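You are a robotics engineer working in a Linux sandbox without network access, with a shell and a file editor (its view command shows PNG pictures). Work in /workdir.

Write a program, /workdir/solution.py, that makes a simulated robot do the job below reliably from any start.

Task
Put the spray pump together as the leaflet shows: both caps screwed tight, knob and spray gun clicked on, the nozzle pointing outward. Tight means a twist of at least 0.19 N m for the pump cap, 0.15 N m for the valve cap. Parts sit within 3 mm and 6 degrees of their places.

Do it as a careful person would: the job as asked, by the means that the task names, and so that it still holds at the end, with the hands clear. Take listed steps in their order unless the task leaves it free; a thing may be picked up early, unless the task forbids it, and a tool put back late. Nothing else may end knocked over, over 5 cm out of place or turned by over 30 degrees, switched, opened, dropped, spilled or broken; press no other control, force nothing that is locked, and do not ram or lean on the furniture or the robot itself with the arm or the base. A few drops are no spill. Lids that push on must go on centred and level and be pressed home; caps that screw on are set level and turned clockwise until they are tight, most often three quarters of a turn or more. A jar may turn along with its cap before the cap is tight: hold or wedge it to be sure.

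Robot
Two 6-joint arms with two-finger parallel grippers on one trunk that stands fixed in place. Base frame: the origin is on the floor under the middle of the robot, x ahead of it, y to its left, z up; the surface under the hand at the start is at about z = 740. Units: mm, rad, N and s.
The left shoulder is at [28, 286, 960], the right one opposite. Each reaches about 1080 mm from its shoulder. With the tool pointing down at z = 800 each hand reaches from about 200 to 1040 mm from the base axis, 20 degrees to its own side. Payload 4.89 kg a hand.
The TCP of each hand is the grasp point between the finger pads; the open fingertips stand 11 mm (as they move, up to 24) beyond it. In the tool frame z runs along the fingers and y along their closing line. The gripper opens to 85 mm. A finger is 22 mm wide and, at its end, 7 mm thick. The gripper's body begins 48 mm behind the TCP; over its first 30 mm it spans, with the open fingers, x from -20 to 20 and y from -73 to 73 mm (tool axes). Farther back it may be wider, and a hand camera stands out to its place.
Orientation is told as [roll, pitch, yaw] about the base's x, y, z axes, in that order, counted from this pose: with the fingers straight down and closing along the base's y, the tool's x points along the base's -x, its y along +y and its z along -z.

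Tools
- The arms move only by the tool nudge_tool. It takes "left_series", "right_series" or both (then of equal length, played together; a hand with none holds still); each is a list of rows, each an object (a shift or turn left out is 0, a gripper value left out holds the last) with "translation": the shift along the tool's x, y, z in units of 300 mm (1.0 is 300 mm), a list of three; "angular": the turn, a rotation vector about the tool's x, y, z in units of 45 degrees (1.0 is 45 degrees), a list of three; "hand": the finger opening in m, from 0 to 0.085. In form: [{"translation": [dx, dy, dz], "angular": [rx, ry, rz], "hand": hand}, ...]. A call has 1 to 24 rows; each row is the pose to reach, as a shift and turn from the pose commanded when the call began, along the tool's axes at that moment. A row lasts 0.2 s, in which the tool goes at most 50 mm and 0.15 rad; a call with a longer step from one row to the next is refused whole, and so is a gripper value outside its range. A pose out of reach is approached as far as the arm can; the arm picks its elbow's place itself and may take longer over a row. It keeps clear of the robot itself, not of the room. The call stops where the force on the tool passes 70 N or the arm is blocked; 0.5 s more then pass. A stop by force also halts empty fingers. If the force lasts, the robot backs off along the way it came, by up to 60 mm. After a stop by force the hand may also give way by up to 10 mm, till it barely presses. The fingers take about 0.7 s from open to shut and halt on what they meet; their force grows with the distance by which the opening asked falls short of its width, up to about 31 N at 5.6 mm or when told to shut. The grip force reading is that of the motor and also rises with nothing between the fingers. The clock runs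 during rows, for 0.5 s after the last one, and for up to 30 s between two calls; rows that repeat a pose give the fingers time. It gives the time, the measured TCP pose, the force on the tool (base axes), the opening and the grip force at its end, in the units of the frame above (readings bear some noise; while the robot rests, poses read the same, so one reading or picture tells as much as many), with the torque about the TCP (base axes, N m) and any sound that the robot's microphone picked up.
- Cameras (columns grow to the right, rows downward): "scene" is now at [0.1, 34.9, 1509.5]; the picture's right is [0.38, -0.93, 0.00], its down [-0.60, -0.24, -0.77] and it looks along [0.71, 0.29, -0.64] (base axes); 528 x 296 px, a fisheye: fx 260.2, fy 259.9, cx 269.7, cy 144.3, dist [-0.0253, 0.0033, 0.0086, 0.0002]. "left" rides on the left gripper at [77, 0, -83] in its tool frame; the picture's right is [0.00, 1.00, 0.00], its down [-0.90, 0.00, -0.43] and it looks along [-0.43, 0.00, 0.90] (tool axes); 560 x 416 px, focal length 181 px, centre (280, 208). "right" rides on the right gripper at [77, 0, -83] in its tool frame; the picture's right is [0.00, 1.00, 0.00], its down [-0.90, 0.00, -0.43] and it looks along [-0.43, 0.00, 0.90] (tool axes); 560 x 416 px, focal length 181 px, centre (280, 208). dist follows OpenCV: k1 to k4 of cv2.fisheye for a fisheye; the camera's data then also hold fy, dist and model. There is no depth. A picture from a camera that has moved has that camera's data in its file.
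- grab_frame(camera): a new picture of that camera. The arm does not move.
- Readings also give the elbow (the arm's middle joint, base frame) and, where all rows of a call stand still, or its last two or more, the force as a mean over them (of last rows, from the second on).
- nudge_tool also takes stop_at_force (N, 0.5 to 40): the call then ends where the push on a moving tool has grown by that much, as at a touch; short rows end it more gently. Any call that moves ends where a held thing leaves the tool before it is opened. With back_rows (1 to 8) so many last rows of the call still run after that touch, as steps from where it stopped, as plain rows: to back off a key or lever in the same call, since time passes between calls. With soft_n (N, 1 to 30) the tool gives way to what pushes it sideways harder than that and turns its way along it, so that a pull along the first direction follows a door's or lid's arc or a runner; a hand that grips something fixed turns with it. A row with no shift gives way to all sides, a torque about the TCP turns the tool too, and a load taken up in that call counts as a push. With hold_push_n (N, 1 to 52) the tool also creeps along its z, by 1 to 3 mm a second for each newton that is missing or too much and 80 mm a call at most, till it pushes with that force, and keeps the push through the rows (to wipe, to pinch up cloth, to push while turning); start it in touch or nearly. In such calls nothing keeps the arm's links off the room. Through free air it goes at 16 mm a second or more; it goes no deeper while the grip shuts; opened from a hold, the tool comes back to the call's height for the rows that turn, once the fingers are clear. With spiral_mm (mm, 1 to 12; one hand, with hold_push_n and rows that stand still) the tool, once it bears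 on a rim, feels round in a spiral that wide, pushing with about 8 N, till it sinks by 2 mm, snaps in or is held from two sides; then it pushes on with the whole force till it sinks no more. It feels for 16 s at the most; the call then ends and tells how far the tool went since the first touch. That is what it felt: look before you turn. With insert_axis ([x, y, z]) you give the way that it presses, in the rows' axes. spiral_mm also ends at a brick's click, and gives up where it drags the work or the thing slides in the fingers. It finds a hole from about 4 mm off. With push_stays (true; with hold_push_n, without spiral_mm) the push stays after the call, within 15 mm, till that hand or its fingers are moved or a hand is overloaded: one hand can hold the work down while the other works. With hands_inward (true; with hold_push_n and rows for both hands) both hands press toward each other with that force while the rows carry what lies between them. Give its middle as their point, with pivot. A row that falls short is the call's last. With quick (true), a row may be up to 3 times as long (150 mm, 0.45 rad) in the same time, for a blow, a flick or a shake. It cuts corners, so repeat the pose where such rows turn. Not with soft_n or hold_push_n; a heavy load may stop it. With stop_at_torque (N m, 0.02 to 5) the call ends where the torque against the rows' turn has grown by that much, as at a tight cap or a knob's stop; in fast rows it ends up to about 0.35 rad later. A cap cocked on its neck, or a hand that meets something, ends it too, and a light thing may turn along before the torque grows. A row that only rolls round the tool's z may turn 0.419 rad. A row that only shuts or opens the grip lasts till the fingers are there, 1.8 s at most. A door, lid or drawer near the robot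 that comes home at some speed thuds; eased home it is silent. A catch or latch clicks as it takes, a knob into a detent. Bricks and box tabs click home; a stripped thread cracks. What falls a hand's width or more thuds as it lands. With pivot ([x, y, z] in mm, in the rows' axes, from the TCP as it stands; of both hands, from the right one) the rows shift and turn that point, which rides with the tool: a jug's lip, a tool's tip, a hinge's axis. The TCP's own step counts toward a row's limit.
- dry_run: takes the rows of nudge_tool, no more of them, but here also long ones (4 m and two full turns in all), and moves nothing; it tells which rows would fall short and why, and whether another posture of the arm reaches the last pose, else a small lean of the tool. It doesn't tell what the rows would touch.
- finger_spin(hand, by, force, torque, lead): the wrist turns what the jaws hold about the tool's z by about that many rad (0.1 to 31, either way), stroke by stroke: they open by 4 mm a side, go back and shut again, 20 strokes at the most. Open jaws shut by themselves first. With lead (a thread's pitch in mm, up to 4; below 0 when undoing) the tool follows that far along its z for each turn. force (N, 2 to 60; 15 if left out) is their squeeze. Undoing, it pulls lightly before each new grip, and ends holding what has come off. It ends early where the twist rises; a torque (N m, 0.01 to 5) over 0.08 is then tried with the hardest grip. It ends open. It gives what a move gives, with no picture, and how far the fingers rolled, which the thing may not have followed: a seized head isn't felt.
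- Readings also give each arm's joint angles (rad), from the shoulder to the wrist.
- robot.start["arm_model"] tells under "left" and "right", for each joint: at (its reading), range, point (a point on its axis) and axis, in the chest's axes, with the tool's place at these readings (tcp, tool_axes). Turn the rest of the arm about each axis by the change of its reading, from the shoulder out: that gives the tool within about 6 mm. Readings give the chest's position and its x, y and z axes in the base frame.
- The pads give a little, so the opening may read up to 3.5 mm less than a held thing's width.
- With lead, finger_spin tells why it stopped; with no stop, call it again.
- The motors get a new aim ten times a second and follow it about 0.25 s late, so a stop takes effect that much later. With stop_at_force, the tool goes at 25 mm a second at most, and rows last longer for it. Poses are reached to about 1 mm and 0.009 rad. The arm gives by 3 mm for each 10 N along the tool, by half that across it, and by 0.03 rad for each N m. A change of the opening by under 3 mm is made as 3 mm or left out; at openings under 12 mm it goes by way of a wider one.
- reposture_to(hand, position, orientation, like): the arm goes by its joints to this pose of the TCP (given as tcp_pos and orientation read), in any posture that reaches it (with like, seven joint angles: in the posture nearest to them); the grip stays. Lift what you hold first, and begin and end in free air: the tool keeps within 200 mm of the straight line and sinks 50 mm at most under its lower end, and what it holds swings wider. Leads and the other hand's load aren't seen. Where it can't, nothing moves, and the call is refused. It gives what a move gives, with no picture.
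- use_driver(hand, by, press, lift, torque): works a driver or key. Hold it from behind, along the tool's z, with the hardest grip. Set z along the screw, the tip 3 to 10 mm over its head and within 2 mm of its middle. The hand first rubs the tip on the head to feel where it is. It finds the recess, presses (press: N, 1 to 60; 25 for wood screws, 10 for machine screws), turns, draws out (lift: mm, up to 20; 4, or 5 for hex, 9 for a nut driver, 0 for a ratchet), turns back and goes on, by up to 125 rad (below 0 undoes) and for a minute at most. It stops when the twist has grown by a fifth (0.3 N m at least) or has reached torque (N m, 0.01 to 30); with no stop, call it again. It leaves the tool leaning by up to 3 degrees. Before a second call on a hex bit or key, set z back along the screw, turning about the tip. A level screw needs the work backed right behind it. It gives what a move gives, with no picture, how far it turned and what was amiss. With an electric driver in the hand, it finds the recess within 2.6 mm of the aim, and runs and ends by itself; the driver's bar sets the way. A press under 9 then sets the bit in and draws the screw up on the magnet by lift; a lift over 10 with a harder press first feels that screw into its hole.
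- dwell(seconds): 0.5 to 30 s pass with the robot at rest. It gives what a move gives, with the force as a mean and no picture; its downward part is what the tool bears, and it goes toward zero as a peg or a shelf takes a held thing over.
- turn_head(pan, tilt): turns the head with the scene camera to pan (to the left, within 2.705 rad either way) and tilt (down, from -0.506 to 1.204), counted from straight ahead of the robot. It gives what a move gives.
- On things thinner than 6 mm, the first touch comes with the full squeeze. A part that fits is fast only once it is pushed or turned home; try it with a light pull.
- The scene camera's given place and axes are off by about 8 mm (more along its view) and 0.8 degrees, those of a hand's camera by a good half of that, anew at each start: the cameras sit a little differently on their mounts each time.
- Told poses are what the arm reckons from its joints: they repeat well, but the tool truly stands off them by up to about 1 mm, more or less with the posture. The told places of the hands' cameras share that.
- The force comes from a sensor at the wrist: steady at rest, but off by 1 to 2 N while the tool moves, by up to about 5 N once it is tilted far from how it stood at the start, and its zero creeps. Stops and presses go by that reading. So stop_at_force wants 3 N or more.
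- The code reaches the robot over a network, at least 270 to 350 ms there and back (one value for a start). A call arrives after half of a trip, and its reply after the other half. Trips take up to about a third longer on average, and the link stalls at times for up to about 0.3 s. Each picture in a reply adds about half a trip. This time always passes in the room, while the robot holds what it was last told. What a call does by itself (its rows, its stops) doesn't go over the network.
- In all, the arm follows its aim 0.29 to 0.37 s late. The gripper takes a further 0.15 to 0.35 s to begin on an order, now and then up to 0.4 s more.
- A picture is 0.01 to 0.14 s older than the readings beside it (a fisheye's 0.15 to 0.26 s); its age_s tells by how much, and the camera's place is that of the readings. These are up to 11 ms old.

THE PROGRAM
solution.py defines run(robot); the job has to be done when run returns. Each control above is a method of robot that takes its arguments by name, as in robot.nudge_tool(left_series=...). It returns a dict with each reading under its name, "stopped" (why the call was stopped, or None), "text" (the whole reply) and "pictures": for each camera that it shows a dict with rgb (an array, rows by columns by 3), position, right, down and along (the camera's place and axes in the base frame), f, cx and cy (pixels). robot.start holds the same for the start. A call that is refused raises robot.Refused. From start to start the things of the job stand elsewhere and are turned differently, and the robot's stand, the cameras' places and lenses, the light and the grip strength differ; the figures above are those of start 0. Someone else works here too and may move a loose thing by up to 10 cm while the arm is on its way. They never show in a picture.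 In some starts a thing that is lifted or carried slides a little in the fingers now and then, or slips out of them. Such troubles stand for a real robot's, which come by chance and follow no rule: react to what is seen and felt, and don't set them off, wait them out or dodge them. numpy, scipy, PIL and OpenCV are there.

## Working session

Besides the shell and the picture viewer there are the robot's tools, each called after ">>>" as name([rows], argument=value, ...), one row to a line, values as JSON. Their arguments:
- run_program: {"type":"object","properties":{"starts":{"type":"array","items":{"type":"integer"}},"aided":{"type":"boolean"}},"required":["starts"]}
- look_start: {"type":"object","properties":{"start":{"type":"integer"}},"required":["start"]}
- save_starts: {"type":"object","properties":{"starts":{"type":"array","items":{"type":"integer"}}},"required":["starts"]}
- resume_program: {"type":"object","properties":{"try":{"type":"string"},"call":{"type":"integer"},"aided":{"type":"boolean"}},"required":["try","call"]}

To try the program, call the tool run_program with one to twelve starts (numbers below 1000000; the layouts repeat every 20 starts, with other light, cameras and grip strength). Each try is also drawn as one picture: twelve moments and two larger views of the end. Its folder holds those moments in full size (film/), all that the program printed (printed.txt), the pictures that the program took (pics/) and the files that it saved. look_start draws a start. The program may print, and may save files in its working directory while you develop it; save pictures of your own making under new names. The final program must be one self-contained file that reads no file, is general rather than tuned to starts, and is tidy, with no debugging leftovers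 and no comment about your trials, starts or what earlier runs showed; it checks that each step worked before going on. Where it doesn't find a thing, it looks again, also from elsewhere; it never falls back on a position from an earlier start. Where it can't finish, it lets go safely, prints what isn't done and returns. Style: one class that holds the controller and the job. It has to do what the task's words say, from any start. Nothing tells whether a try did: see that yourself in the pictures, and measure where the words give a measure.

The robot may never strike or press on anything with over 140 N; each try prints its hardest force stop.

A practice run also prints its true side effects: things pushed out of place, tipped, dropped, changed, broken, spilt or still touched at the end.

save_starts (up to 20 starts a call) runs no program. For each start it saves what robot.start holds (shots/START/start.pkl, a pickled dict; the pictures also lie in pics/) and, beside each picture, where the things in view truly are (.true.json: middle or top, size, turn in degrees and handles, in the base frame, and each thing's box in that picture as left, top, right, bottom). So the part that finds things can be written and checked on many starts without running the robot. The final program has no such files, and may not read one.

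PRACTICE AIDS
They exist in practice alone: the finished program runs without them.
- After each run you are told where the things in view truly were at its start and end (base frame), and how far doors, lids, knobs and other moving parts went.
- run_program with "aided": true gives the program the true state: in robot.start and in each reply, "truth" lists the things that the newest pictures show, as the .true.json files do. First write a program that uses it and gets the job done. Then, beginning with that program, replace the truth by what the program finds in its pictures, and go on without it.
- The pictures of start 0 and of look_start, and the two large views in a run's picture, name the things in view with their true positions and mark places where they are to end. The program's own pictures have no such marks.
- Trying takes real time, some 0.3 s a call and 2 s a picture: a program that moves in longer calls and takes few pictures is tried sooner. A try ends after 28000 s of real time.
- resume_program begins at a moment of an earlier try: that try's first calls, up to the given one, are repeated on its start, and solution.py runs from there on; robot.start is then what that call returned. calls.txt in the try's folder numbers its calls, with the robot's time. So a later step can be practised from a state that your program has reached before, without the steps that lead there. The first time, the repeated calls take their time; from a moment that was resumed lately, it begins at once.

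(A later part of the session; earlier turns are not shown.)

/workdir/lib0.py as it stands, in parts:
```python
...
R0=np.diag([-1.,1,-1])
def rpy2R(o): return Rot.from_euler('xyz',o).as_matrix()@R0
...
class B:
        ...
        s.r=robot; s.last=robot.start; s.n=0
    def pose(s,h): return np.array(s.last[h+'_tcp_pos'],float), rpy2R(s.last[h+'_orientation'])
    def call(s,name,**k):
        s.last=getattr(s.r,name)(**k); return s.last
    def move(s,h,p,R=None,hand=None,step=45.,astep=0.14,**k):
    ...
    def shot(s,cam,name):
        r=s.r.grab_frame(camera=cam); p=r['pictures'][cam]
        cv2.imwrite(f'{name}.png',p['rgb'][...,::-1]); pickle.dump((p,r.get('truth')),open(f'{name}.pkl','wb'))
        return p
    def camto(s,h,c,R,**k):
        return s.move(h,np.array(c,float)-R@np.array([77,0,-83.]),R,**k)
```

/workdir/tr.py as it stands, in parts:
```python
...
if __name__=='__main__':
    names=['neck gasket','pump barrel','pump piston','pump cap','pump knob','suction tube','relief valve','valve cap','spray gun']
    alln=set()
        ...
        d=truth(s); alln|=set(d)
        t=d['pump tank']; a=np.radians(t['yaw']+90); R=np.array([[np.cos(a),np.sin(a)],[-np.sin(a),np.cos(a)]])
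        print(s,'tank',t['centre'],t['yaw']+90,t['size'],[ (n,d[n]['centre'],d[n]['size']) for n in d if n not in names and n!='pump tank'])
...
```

View /workdir/pics/a.png

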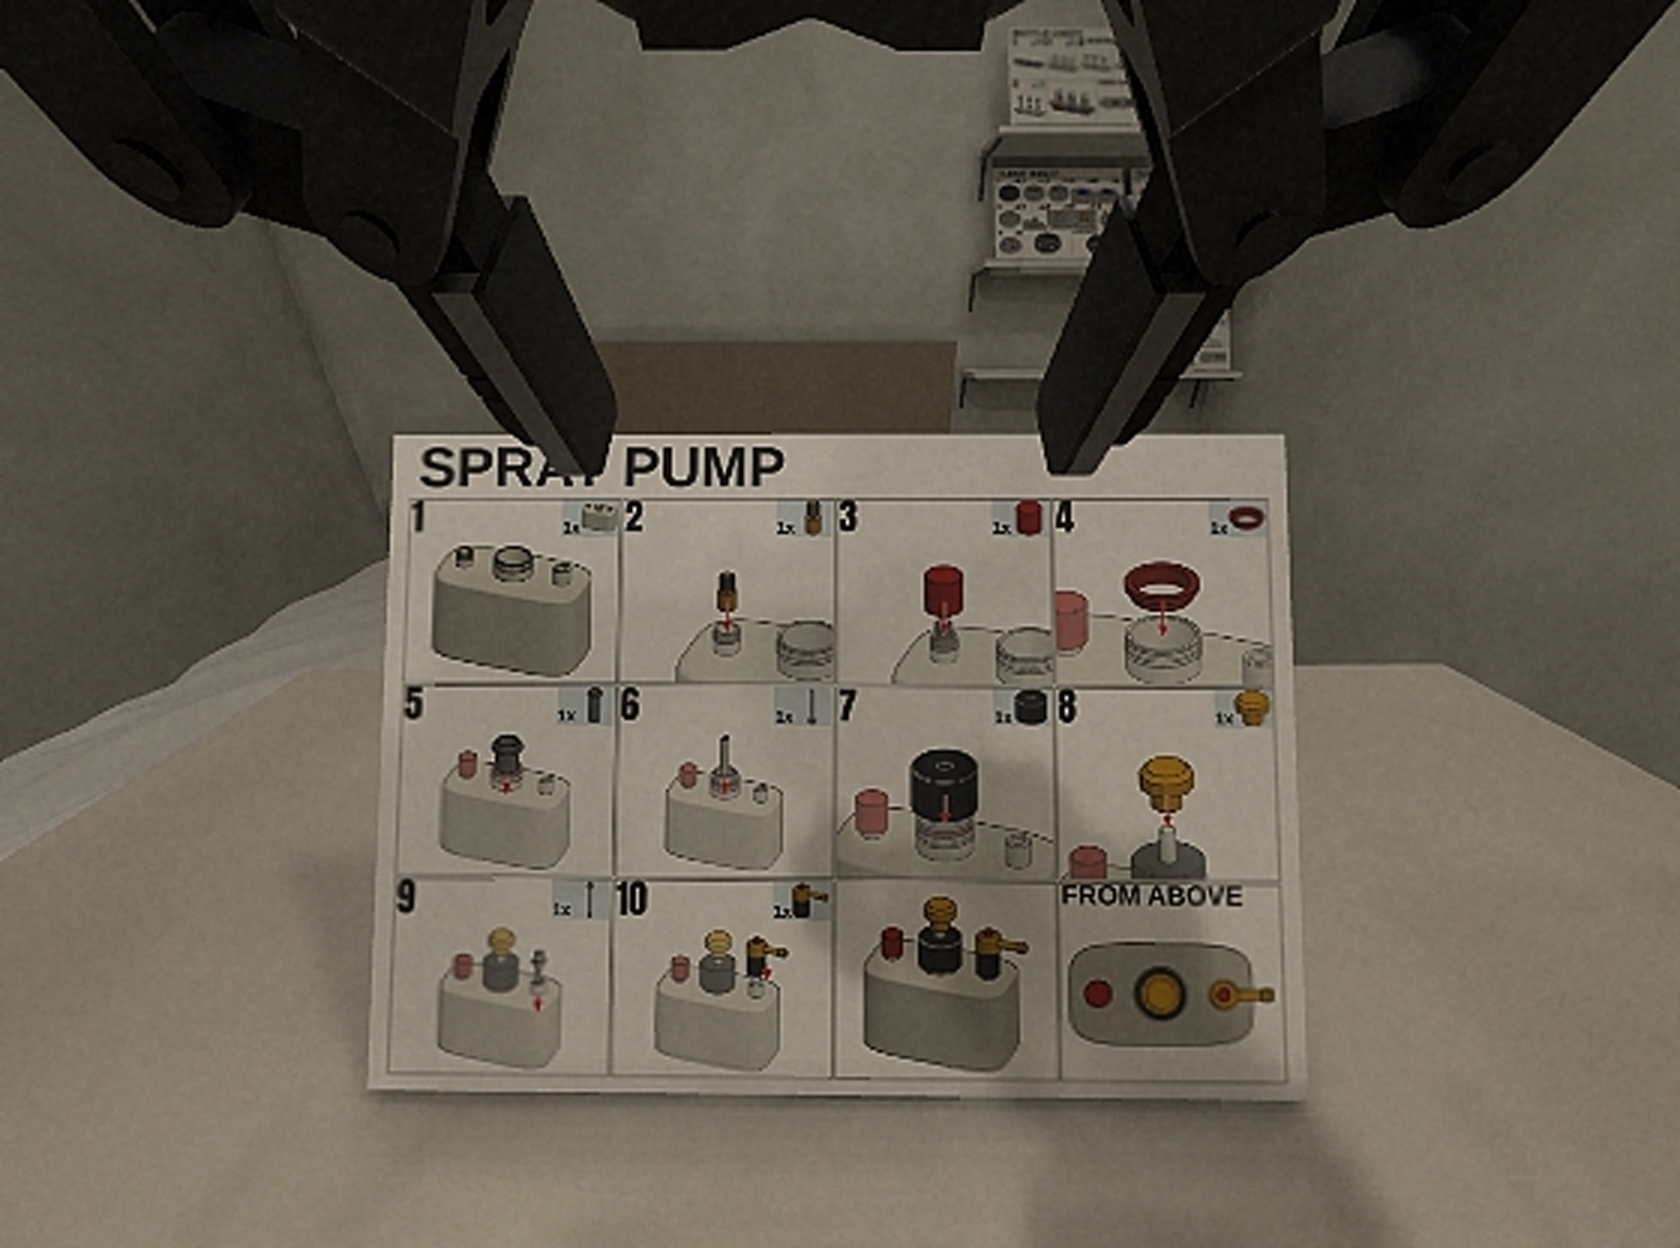

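```bash
cd /workdir/runs/003_start1; python3 -c "
import cv2,numpy as np
def f(n):
    im=cv2.imread(n); im=cv2.rotate(im,cv2.ROTATE_180)[130:400,100:460]; return cv2.resize(im,None,fx=2.7,fy=2.7,interpolation=cv2.INTER_CUBIC)
g=np.vstack([np.hstack([f('leaf_140_120.png'),f('leaf_140_-120.png')]),np.hstack([f('leaf_-20_120.png'),f('leaf_-20_-120.png')])])
cv2.imwrite('../../pics/a.png',np.clip(g*1.4,0,255).astype(np.uint8))
"
```

```text
(no output)
```

View /workdir/pics/a.png

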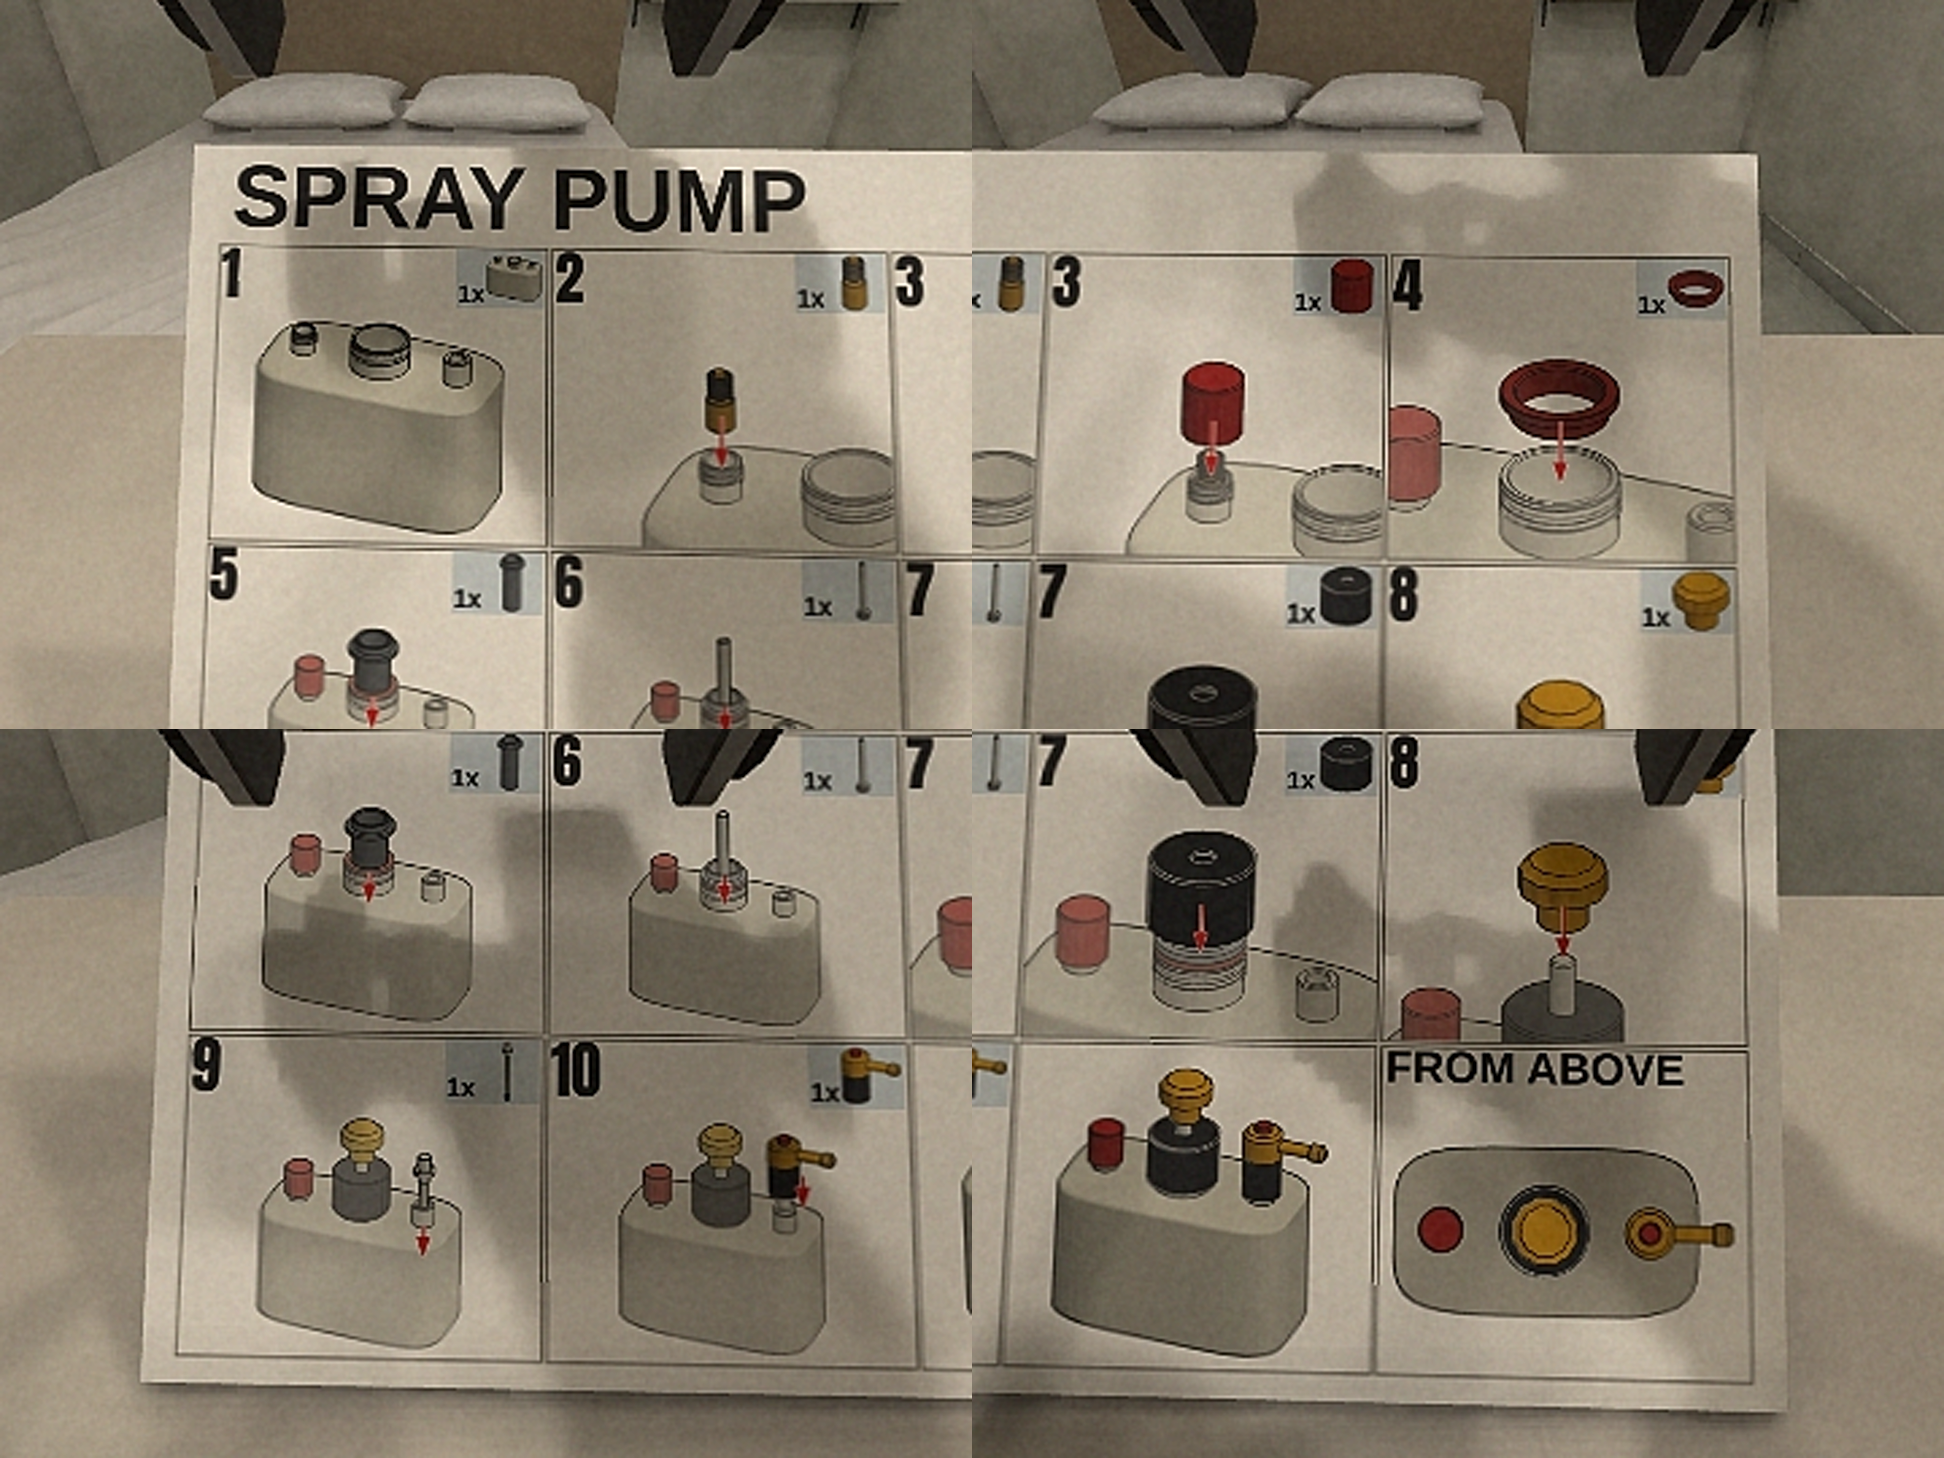

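View /workdir/runs/003_start1/film.png

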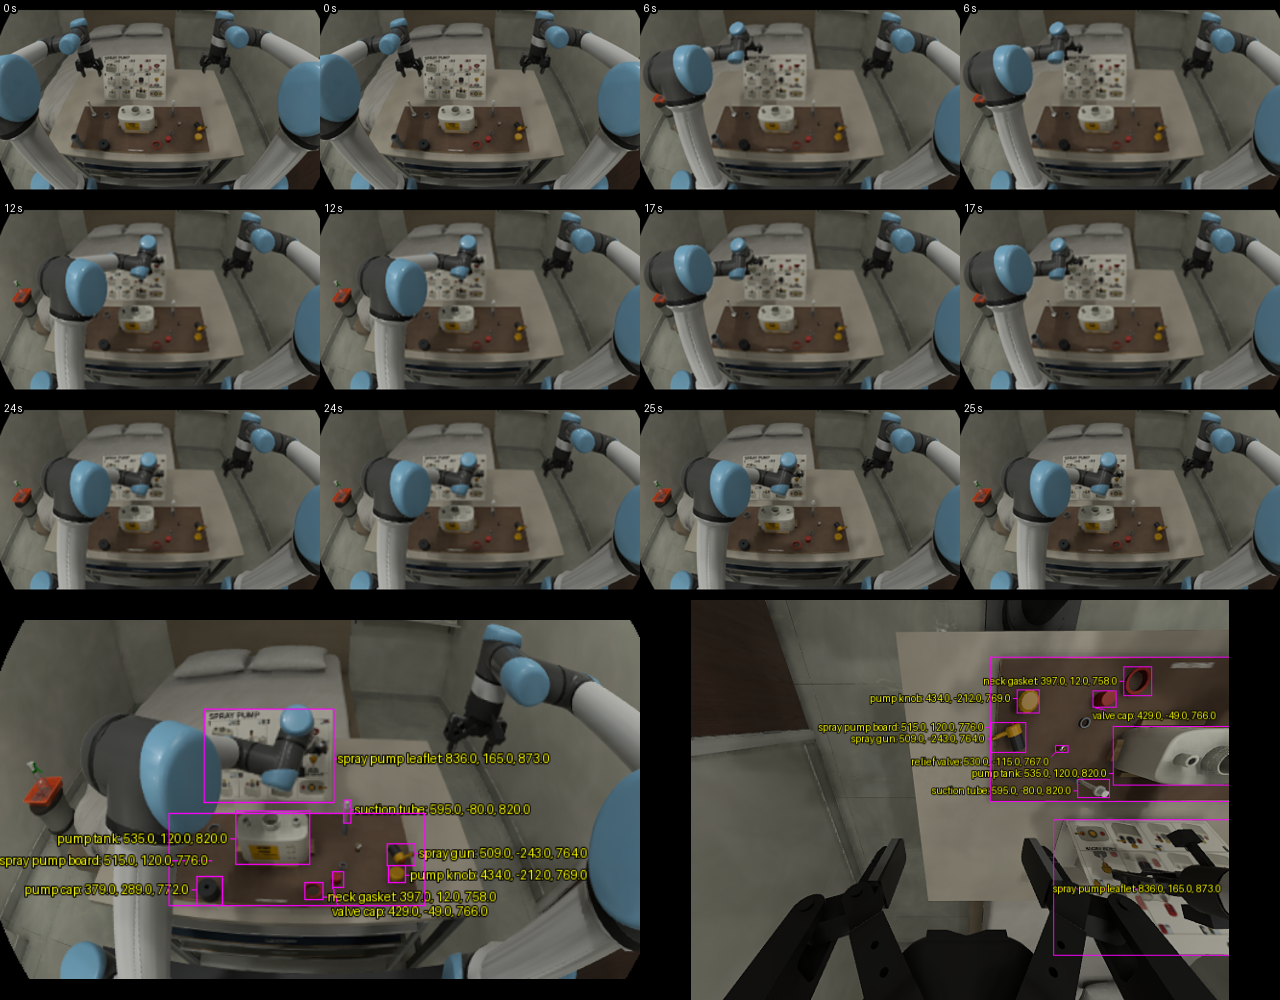

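```bash
cd /workdir; cat > body.py <<'E'
def run(robot):
    b=B(robot)
    T={t['name']:np.array(t['centre']) for t in robot.start['truth']}
    tk=T['pump tank']
    def look(h,target,dist,elev,az,name):
        # camera looks at target; elev = depression angle of the view (deg); az = heading (deg)
        R=Rot.from_euler('z',az,degrees=True).as_matrix()@rpy2R([0,-np.radians(90-elev-25.5),0])
        al=R@np.array([-0.43,0,0.9]); dn=R@np.array([-0.9,0,-0.43])
        c=np.array(target)-dist*(al-0.25*dn)
        r=b.camto(h,c,R); b.move(h,*b.pose(h))
        print(name,r['stopped'],r[h+'_tcp_pos'])
        b.shot(h,name)
    def up(h): 
        p,R=b.pose(h); b.move(h,[p[0],p[1],1000]); b.move(h,[p[0],p[1],1000],R0)
    b.move('right',[550,-400,1100])
    top=np.array([tk[0],tk[1],880])
    b.move('left',[tk[0],tk[1],1020],R0)
    look('left',top,130,70,0,'tank_top')
    look('left',top,150,20,0,'tank_side')
    look('left',top+[0,65,0],125,25,0,'tank_sideL')
    look('left',top+[0,-65,0],125,25,0,'tank_sideR')
    up('left')
    b.move('left',[tk[0],tk[1]+230,1020],R0)
    look('left',[tk[0]+40,tk[1]+240,780],200,65,0,'left_top')
    look('left',[tk[0]+60,tk[1]+290,820],170,25,0,'piston_side')
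    up('left')
    g=T['pump barrel']; b.move('left',[g[0],g[1],1020],R0)
    look('left',g,170,25,0,'barrel_side')
    up('left')
    g=T['pump cap']; b.move('left',[g[0],g[1],1020],R0)
    look('left',g,140,30,0,'pcap_side')
    up('left')
    b.move('left',[550,500,1050],R0)
    for n,d,e in [('neck gasket',125,35),('valve cap',125,35),('pump knob',125,30),('spray gun',130,60),('relief valve',125,45)]:
        g=T[n]; b.move('right',[g[0],g[1],1000],R0)
        look('right',g,d,e,0,n.replace(' ','_')); up('right')
    look('right',T['suction tube'],170,25,0,'tube_side'); up('right')
    look('right',[tk[0]-20,tk[1]-240,760],230,70,0,'right_top')
E
cat lib0.py body.py > solution.py
```

```text
(no output)
```

>>> run_program(starts=[1], aided=true)

```text
start 1: the program ran to its end; ended at 112 s after 76 calls; force stops 0; side effects: none; picture: runs/004_start1/film.png
truly, at the start (base frame, mm): neck gasket middle [397.0, 12.0, 758.0], turned -149.0 degrees; pump barrel middle [367.0, 434.0, 806.0], turned 5.0 degrees; pump piston middle [595.0, 410.0, 819.0], turned -90.0 degrees; suction tube middle [595.0, -80.0, 820.0], turned -90.0 degrees; relief valve middle [530.0, -115.0, 767.0], turned 102.0 degrees; pump cap middle [379.0, 289.0, 772.0], turned 69.0 degrees; pump knob middle [434.0, -212.0, 769.0], turned -145.0 degrees; spray gun middle [509.0, -243.0, 764.0], turned -66.0 degrees; valve cap middle [429.0, -49.0, 766.0], turned -179.0 degrees; pump tank middle [535.0, 120.0, 820.0], turned -90.0 degrees; spray pump leaflet middle [836.0, 165.0, 873.0], turned -91.0 degrees; spray pump board middle [515.0, 120.0, 776.0], turned -90.0 degrees
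truly, at the end (base frame, mm): neck gasket middle [397.0, 12.0, 758.0], turned -149.0 degrees; pump barrel middle [367.0, 434.0, 806.0], turned 5.0 degrees; pump piston middle [595.0, 410.0, 819.0], turned -90.0 degrees; suction tube middle [595.0, -80.0, 820.0], turned -90.0 degrees; relief valve middle [530.0, -115.0, 767.0], turned 102.0 degrees; pump cap middle [379.0, 289.0, 772.0], turned 69.0 degrees; pump knob middle [434.0, -212.0, 769.0], turned -145.0 degrees; spray gun middle [509.0, -243.0, 764.0], turned -66.0 degrees; valve cap middle [429.0, -49.0, 766.0], turned -179.0 degrees; pump tank middle [535.0, 120.0, 820.0], turned -90.0 degrees; spray pump board middle [515.0, 120.0, 776.0], turned -90.0 degrees; spray pump leaflet middle [836.0, 165.0, 873.0], turned -91.0 degrees
tank_top None [589.9, 119.8, 923.0]
tank_side None [520.1, 120.2, 961.0]
tank_sideL None [547.4, 185.3, 946.2]
tank_sideR None [547.4, 54.5, 945.8]
left_top None [611.8, 360.3, 898.2]
piston_side None [572.1, 409.4, 915.5]
barrel_side None [353.6, 434.3, 953.6]
pcap_side None [384.5, 288.0, 880.5]
neck_gasket None [421.0, 12.1, 821.1]
valve_cap None [452.5, -50.2, 829.0]
pump_knob None [452.7, -212.0, 833.6]
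spray_gun None [555.8, -242.6, 816.3]
relief_valve None [564.4, -114.3, 825.7]
tube_side None [571.4, -80.3, 915.3]
right_top None [558.1, -119.6, 905.0]
```

```bash
cd /workdir; cat > mont.py <<'E'
import cv2,numpy as np,sys
def mont(files,out='pics/a.png',crop=None,scale=2,cols=2,gain=1.3,rot=True):
    ims=[]
    for n in files:
        im=cv2.imread(n) if isinstance(n,str) else n
        if crop: im=im[crop[1]:crop[3],crop[0]:crop[2]]
        if rot: im=cv2.rotate(im,cv2.ROTATE_180)
        im=cv2.resize(im,None,fx=scale,fy=scale,interpolation=cv2.INTER_CUBIC)
        im=np.clip(255*(im/255.)**(1/gain),0,255).astype(np.uint8)
        if isinstance(n,str): cv2.putText(im,n.split('/')[-1][:-4],(4,16),0,0.55,(0,255,255),1)
        ims.append(im)
    while len(ims)%cols: ims.append(np.zeros_like(ims[0]))
    cv2.imwrite(out,np.vstack([np.hstack(ims[i:i+cols]) for i in range(0,len(ims),cols)]))
E
python3 -c "
from mont import *
d='runs/004_start1/'
mont([d+n+'.png' for n in ['tank_top','tank_side','tank_sideL','tank_sideR','left_top','right_top']],crop=(100,30,460,280),scale=2.4)
mont([d+n+'.png' for n in ['piston_side','barrel_side','pcap_side','neck_gasket','valve_cap','pump_knob','spray_gun','relief_valve','tube_side']],out='pics/b.png',crop=(190,70,370,250),scale=3.4,cols=3)
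"
```

```text
(no output)
```

View /workdir/pics/a.png

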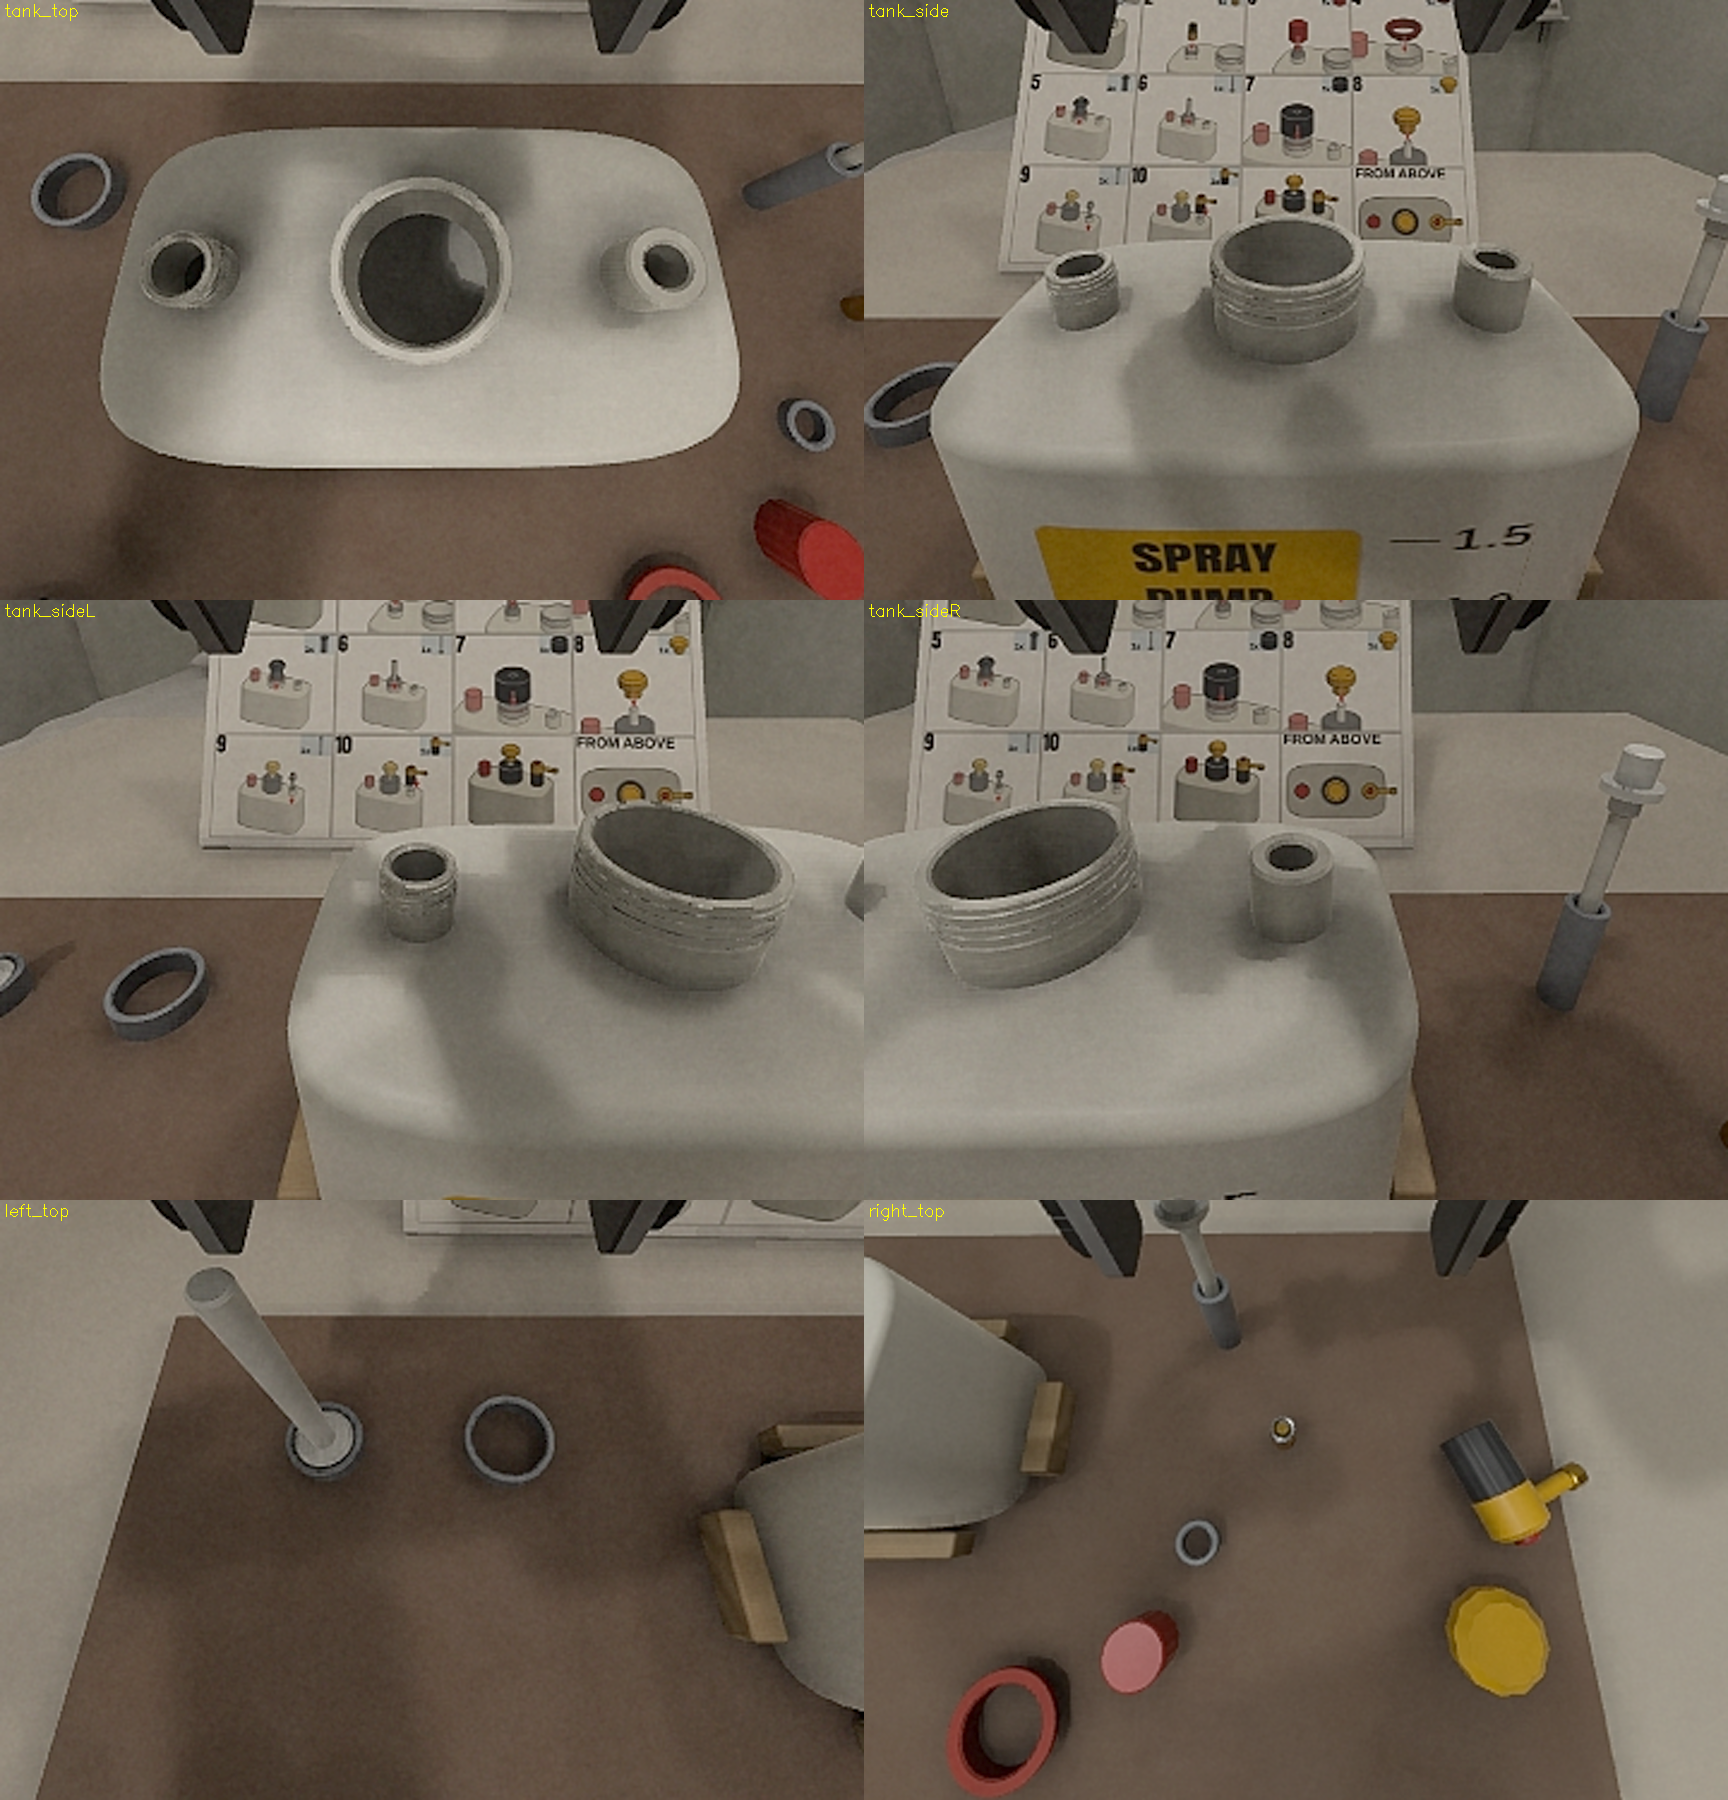

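View /workdir/pics/b.png

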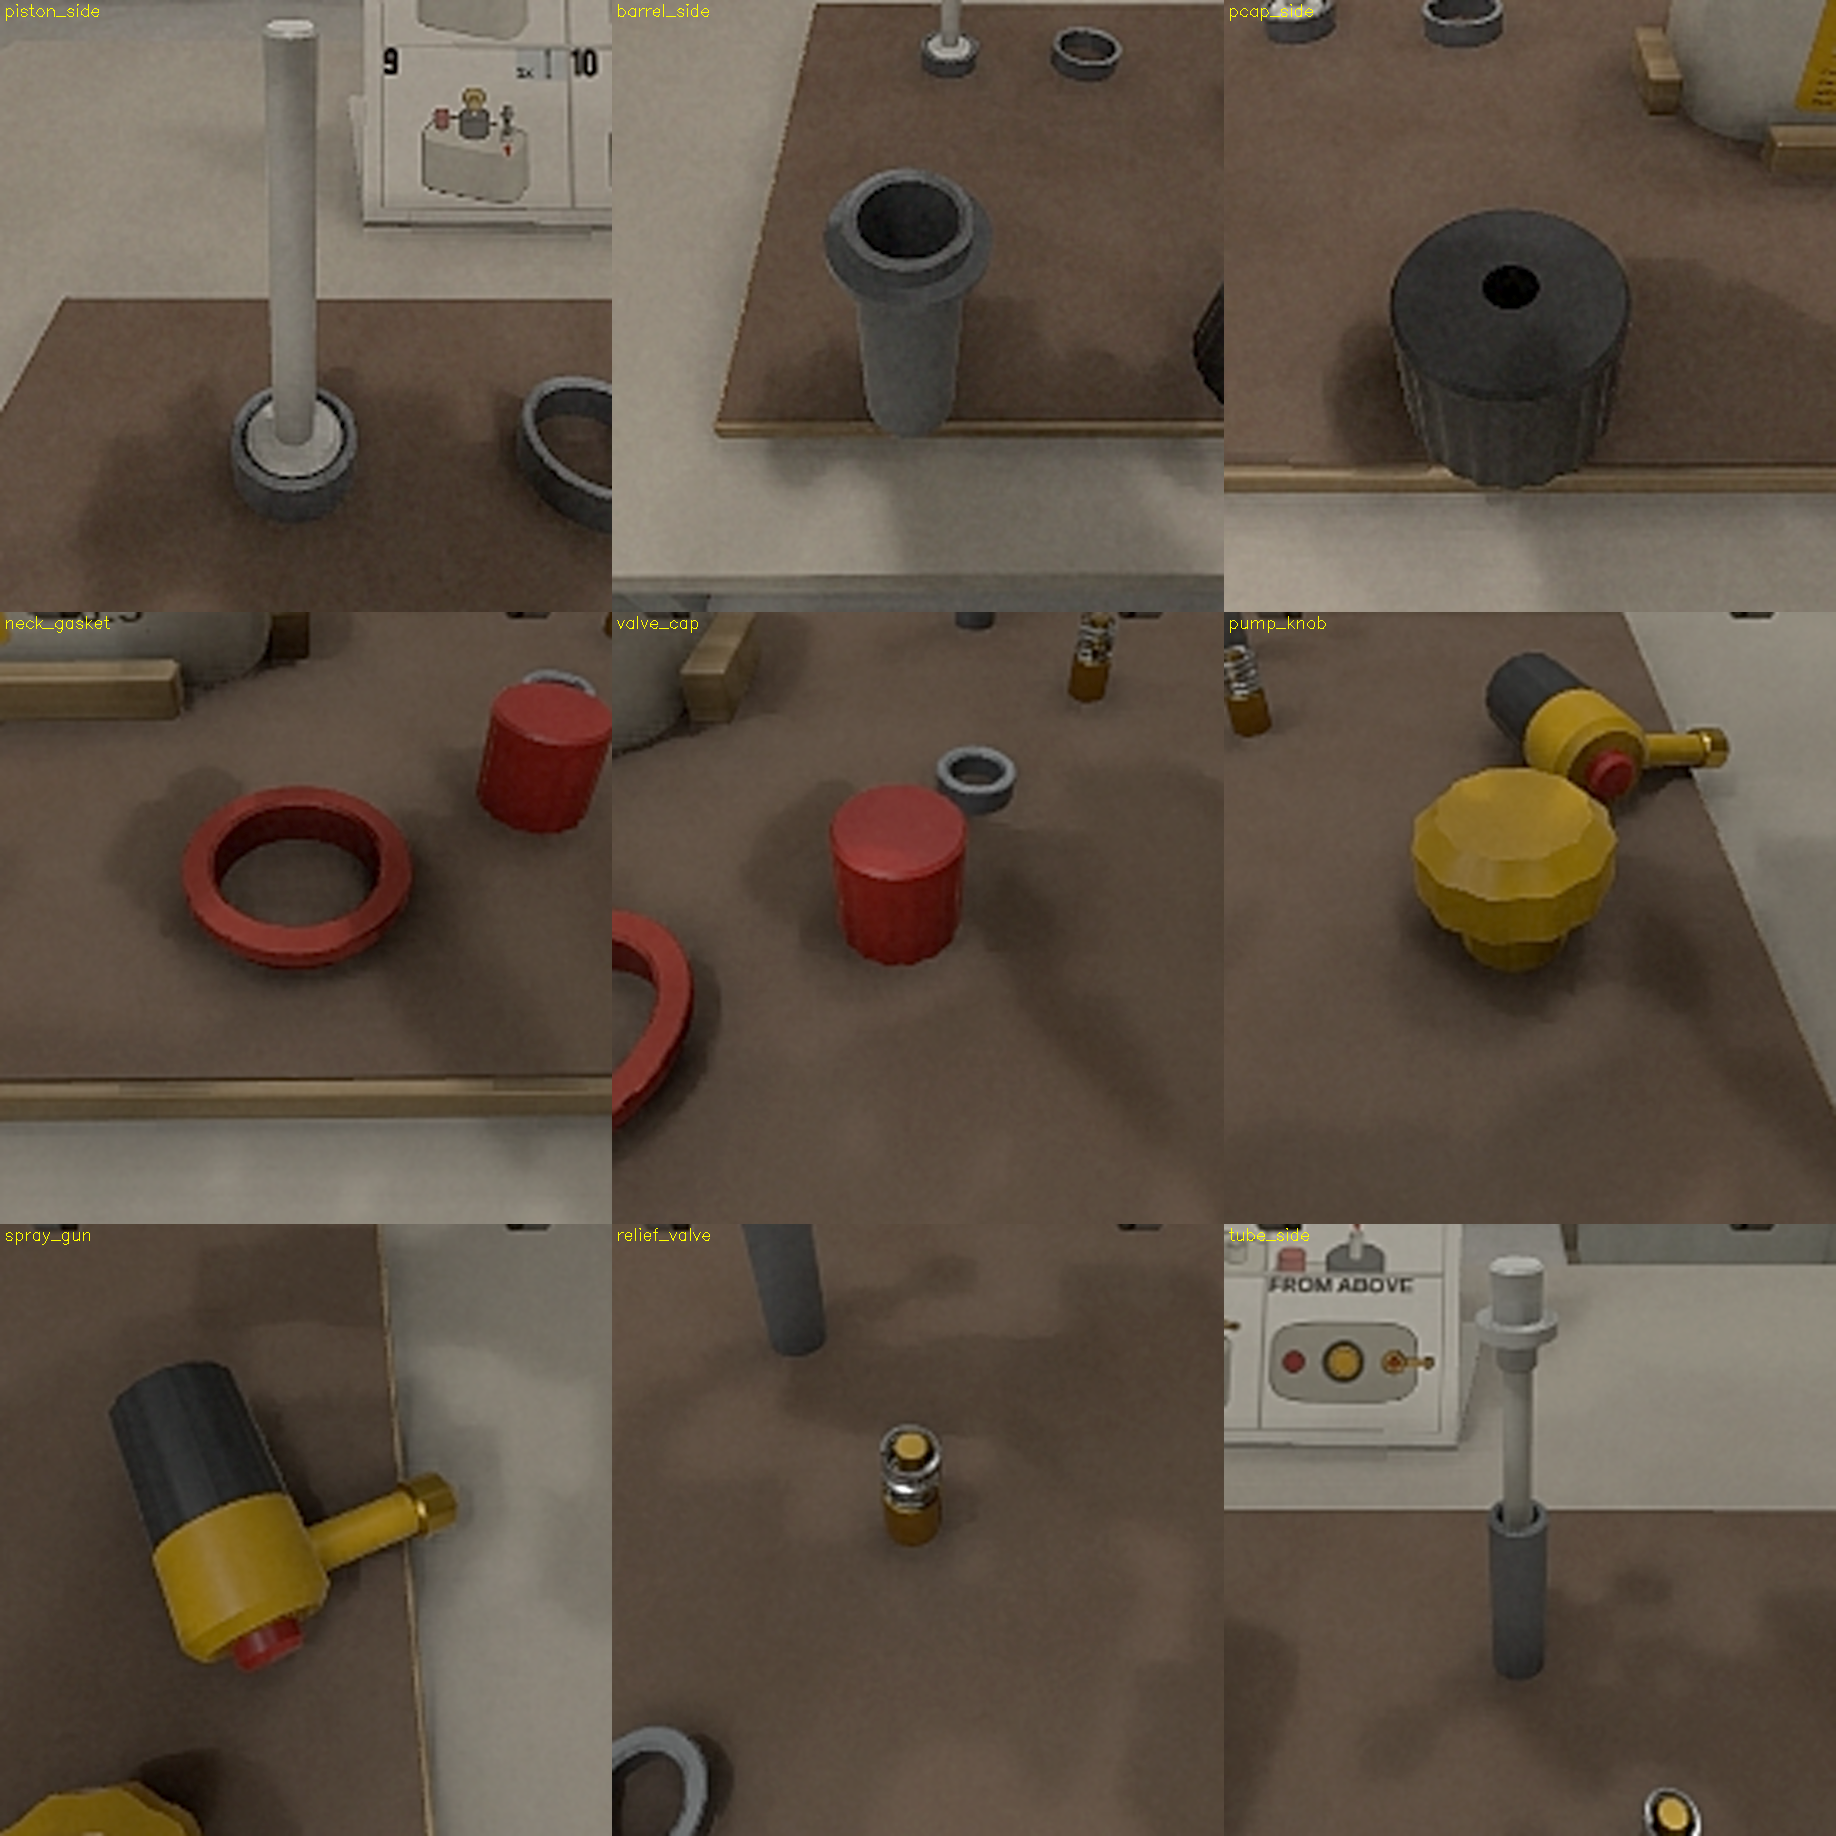

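```bash
cd /workdir; cat > body.py <<'E'
def run(robot):
    b=B(robot)
    T={t['name']:np.array(t['centre']) for t in robot.start['truth']}
    tk=T['pump tank']
    def look(h,target,dist,elev,az,name):
        R=Rot.from_euler('z',az,degrees=True).as_matrix()@rpy2R([0,-np.radians(90-elev-25.5),0])
        al=R@np.array([-0.43,0,0.9]); dn=R@np.array([-0.9,0,-0.43])
        c=np.array(target)-dist*(al-0.2*dn)
        r=b.camto(h,c,R); r=b.call('dwell',seconds=0.5)
        print(name,r['stopped'],r[h+'_tcp_pos'])
        p=b.shot(h,name)
        pickle.dump((p,b.pose(h)),open(name+'.pkl','wb'))
    def up(h): 
        p,R=b.pose(h); b.move(h,[p[0],p[1],1000]); b.move(h,[p[0],p[1],1000],R0)
    top=np.array([tk[0],tk[1],880])
    b.move('right',[550,-400,1100])
    for h,s in (('left',1),('right',-1)):
        b.move(h,[tk[0],tk[1],1020],R0)
        for i,(d,e,a) in enumerate([(140,65,0),(140,65,60),(140,65,120),(200,65,30),(140,65,-60),(140,65,-120),(150,85,0),(150,35,0),(160,15,0),(150,35,-50*s)]):
            look(h,top,d,e,a,f'{h}_tank{i}')
        up(h)
        if h=='left':
            for n,L in [('pump piston',[(180,12,-20),(170,30,30),(190,60,0)]),('pump barrel',[(170,15,-90),(150,30,-90),(170,65,-40)]),('pump cap',[(130,25,-30),(125,65,-60)])]:
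                g=T[n]; b.move(h,[g[0],g[1],1000],R0)
                for i,(d,e,a) in enumerate(L): look(h,g,d,e,a,h+'_'+n.replace(' ','_')+str(i))
                up(h)
            b.move('left',[550,500,1050],R0)
        else:
            for n,L in [('neck gasket',[(170,14,10),(125,65,40)]),('valve cap',[(150,16,30),(125,65,0)]),('pump knob',[(130,16,50),(125,65,0)]),('spray gun',[(125,65,0),(125,65,90),(130,25,110)]),('relief valve',[(130,25,20),(125,65,0)]),('suction tube',[(150,12,30),(180,60,0)])]:
                g=T[n]+([0,0,20] if n=='suction tube' else 0); b.move(h,[g[0],g[1],1000],R0)
                for i,(d,e,a) in enumerate(L): look(h,g,d,e,a,h+'_'+n.replace(' ','_')+str(i))
                up(h)
E
cat lib0.py body.py > solution.py
```

```text
(no output)
```

>>> run_program(starts=[1], aided=true)

```text
start 1: the program ran to its end; ended at 259 s after 158 calls; force stops 0; side effects: none; picture: runs/005_start1/film.png
truly, at the start (base frame, mm): neck gasket middle [397.0, 12.0, 758.0], turned -149.0 degrees; pump barrel middle [367.0, 434.0, 806.0], turned 5.0 degrees; pump piston middle [595.0, 410.0, 819.0], turned -90.0 degrees; suction tube middle [595.0, -80.0, 820.0], turned -90.0 degrees; relief valve middle [530.0, -115.0, 767.0], turned 102.0 degrees; pump cap middle [379.0, 289.0, 772.0], turned 69.0 degrees; pump knob middle [434.0, -212.0, 769.0], turned -145.0 degrees; spray gun middle [509.0, -243.0, 764.0], turned -66.0 degrees; valve cap middle [429.0, -49.0, 766.0], turned -179.0 degrees; pump tank middle [535.0, 120.0, 820.0], turned -90.0 degrees; spray pump leaflet middle [836.0, 165.0, 873.0], turned -91.0 degrees; spray pump board middle [515.0, 120.0, 776.0], turned -90.0 degrees
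truly, at the end (base frame, mm): neck gasket middle [398.0, 12.0, 758.0], turned -149.0 degrees; pump barrel middle [367.0, 434.0, 806.0], turned 5.0 degrees; pump piston middle [595.0, 410.0, 819.0], turned -90.0 degrees; suction tube middle [596.0, -80.0, 820.0], turned -90.0 degrees; relief valve middle [532.0, -115.0, 767.0], turned 103.0 degrees; pump cap middle [380.0, 289.0, 772.0], turned 69.0 degrees; pump knob middle [436.0, -212.0, 769.0], turned -145.0 degrees; spray gun middle [511.0, -243.0, 764.0], turned -66.0 degrees; valve cap middle [430.0, -49.0, 766.0], turned -179.0 degrees; pump tank middle [536.0, 120.0, 820.0], turned -90.0 degrees; spray pump board middle [516.0, 120.0, 776.0], turned -90.0 degrees; spray pump leaflet middle [836.0, 165.0, 873.0], turned -91.0 degrees
truly, parts that move: teal card box right lid wing turns from 90 (shut) to 0 (open) degrees: 0 at the start, 0 to 0 on the way, 0 at the end; teal card box right back ear turns from 90 (shut) to 0 (open) degrees: 0 at the start, 0 to 0 on the way, 0 at the end; teal card box right side turns from 90 (shut) to 0 (open) degrees: 0 at the start, 0 to 0 on the way, 0 at the end; teal card box right front ear turns from 90 (shut) to 0 (open) degrees: -0 at the start, -0 to -0 on the way, -0 at the end
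left_tank0 None [577.8, 121.0, 934.3]
left_tank1 None [556.1, 156.1, 934.4]
left_tank2 None [513.7, 157.0, 934.5]
left_tank3 None [559.2, 134.3, 994.6]
left_tank4 None [556.6, 83.1, 934.2]
left_tank5 None [513.3, 83.3, 934.3]
left_tank6 None [594.4, 120.5, 927.3]
left_tank7 None [538.0, 119.6, 955.5]
left_tank8 None [502.2, 120.5, 956.6]
left_tank9 None [536.5, 117.8, 956.9]
left_pump_piston0 None [542.9, 428.4, 901.7]
left_pump_piston1 None [578.3, 400.2, 907.9]
left_pump_piston2 None [615.7, 409.8, 926.0]
left_pump_barrel0 None [366.3, 476.5, 888.5]
left_pump_barrel1 None [367.2, 438.3, 881.8]
left_pump_barrel2 None [394.3, 411.3, 890.2]
left_pump_cap0 None [383.0, 285.9, 890.1]
left_pump_cap1 None [402.3, 249.3, 811.9]
right_tank0 None [576.6, 121.1, 934.6]
right_tank1 None [556.4, 156.4, 934.7]
right_tank2 None [513.5, 156.2, 934.6]
right_tank3 None [560.0, 134.4, 993.8]
right_tank4 None [555.7, 83.6, 934.3]
right_tank5 None [513.8, 83.2, 935.4]
right_tank6 None [594.7, 119.4, 926.4]
right_tank7 None [537.7, 120.4, 955.8]
right_tank8 None [501.8, 119.7, 956.7]
right_tank9 None [536.1, 122.0, 956.2]
right_neck_gasket0 None [353.9, 5.3, 838.5]
right_neck_gasket1 None [431.5, 41.7, 797.9]
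right_valve_cap0 None [409.6, -60.1, 839.0]
right_valve_cap1 None [475.2, -49.1, 805.5]
right_pump_knob0 None [430.6, -215.2, 856.2]
right_pump_knob1 None [480.2, -212.0, 808.7]
right_spray_gun0 None [555.6, -243.2, 803.9]
right_spray_gun1 None [509.4, -196.4, 804.1]
right_spray_gun2 None [507.5, -237.9, 827.6]
right_relief_valve0 None [534.7, -113.2, 829.5]
right_relief_valve1 None [573.4, -114.7, 807.1]
right_suction_tube0 None [571.7, -93.8, 911.8]
right_suction_tube1 None [619.1, -79.7, 936.1]
```

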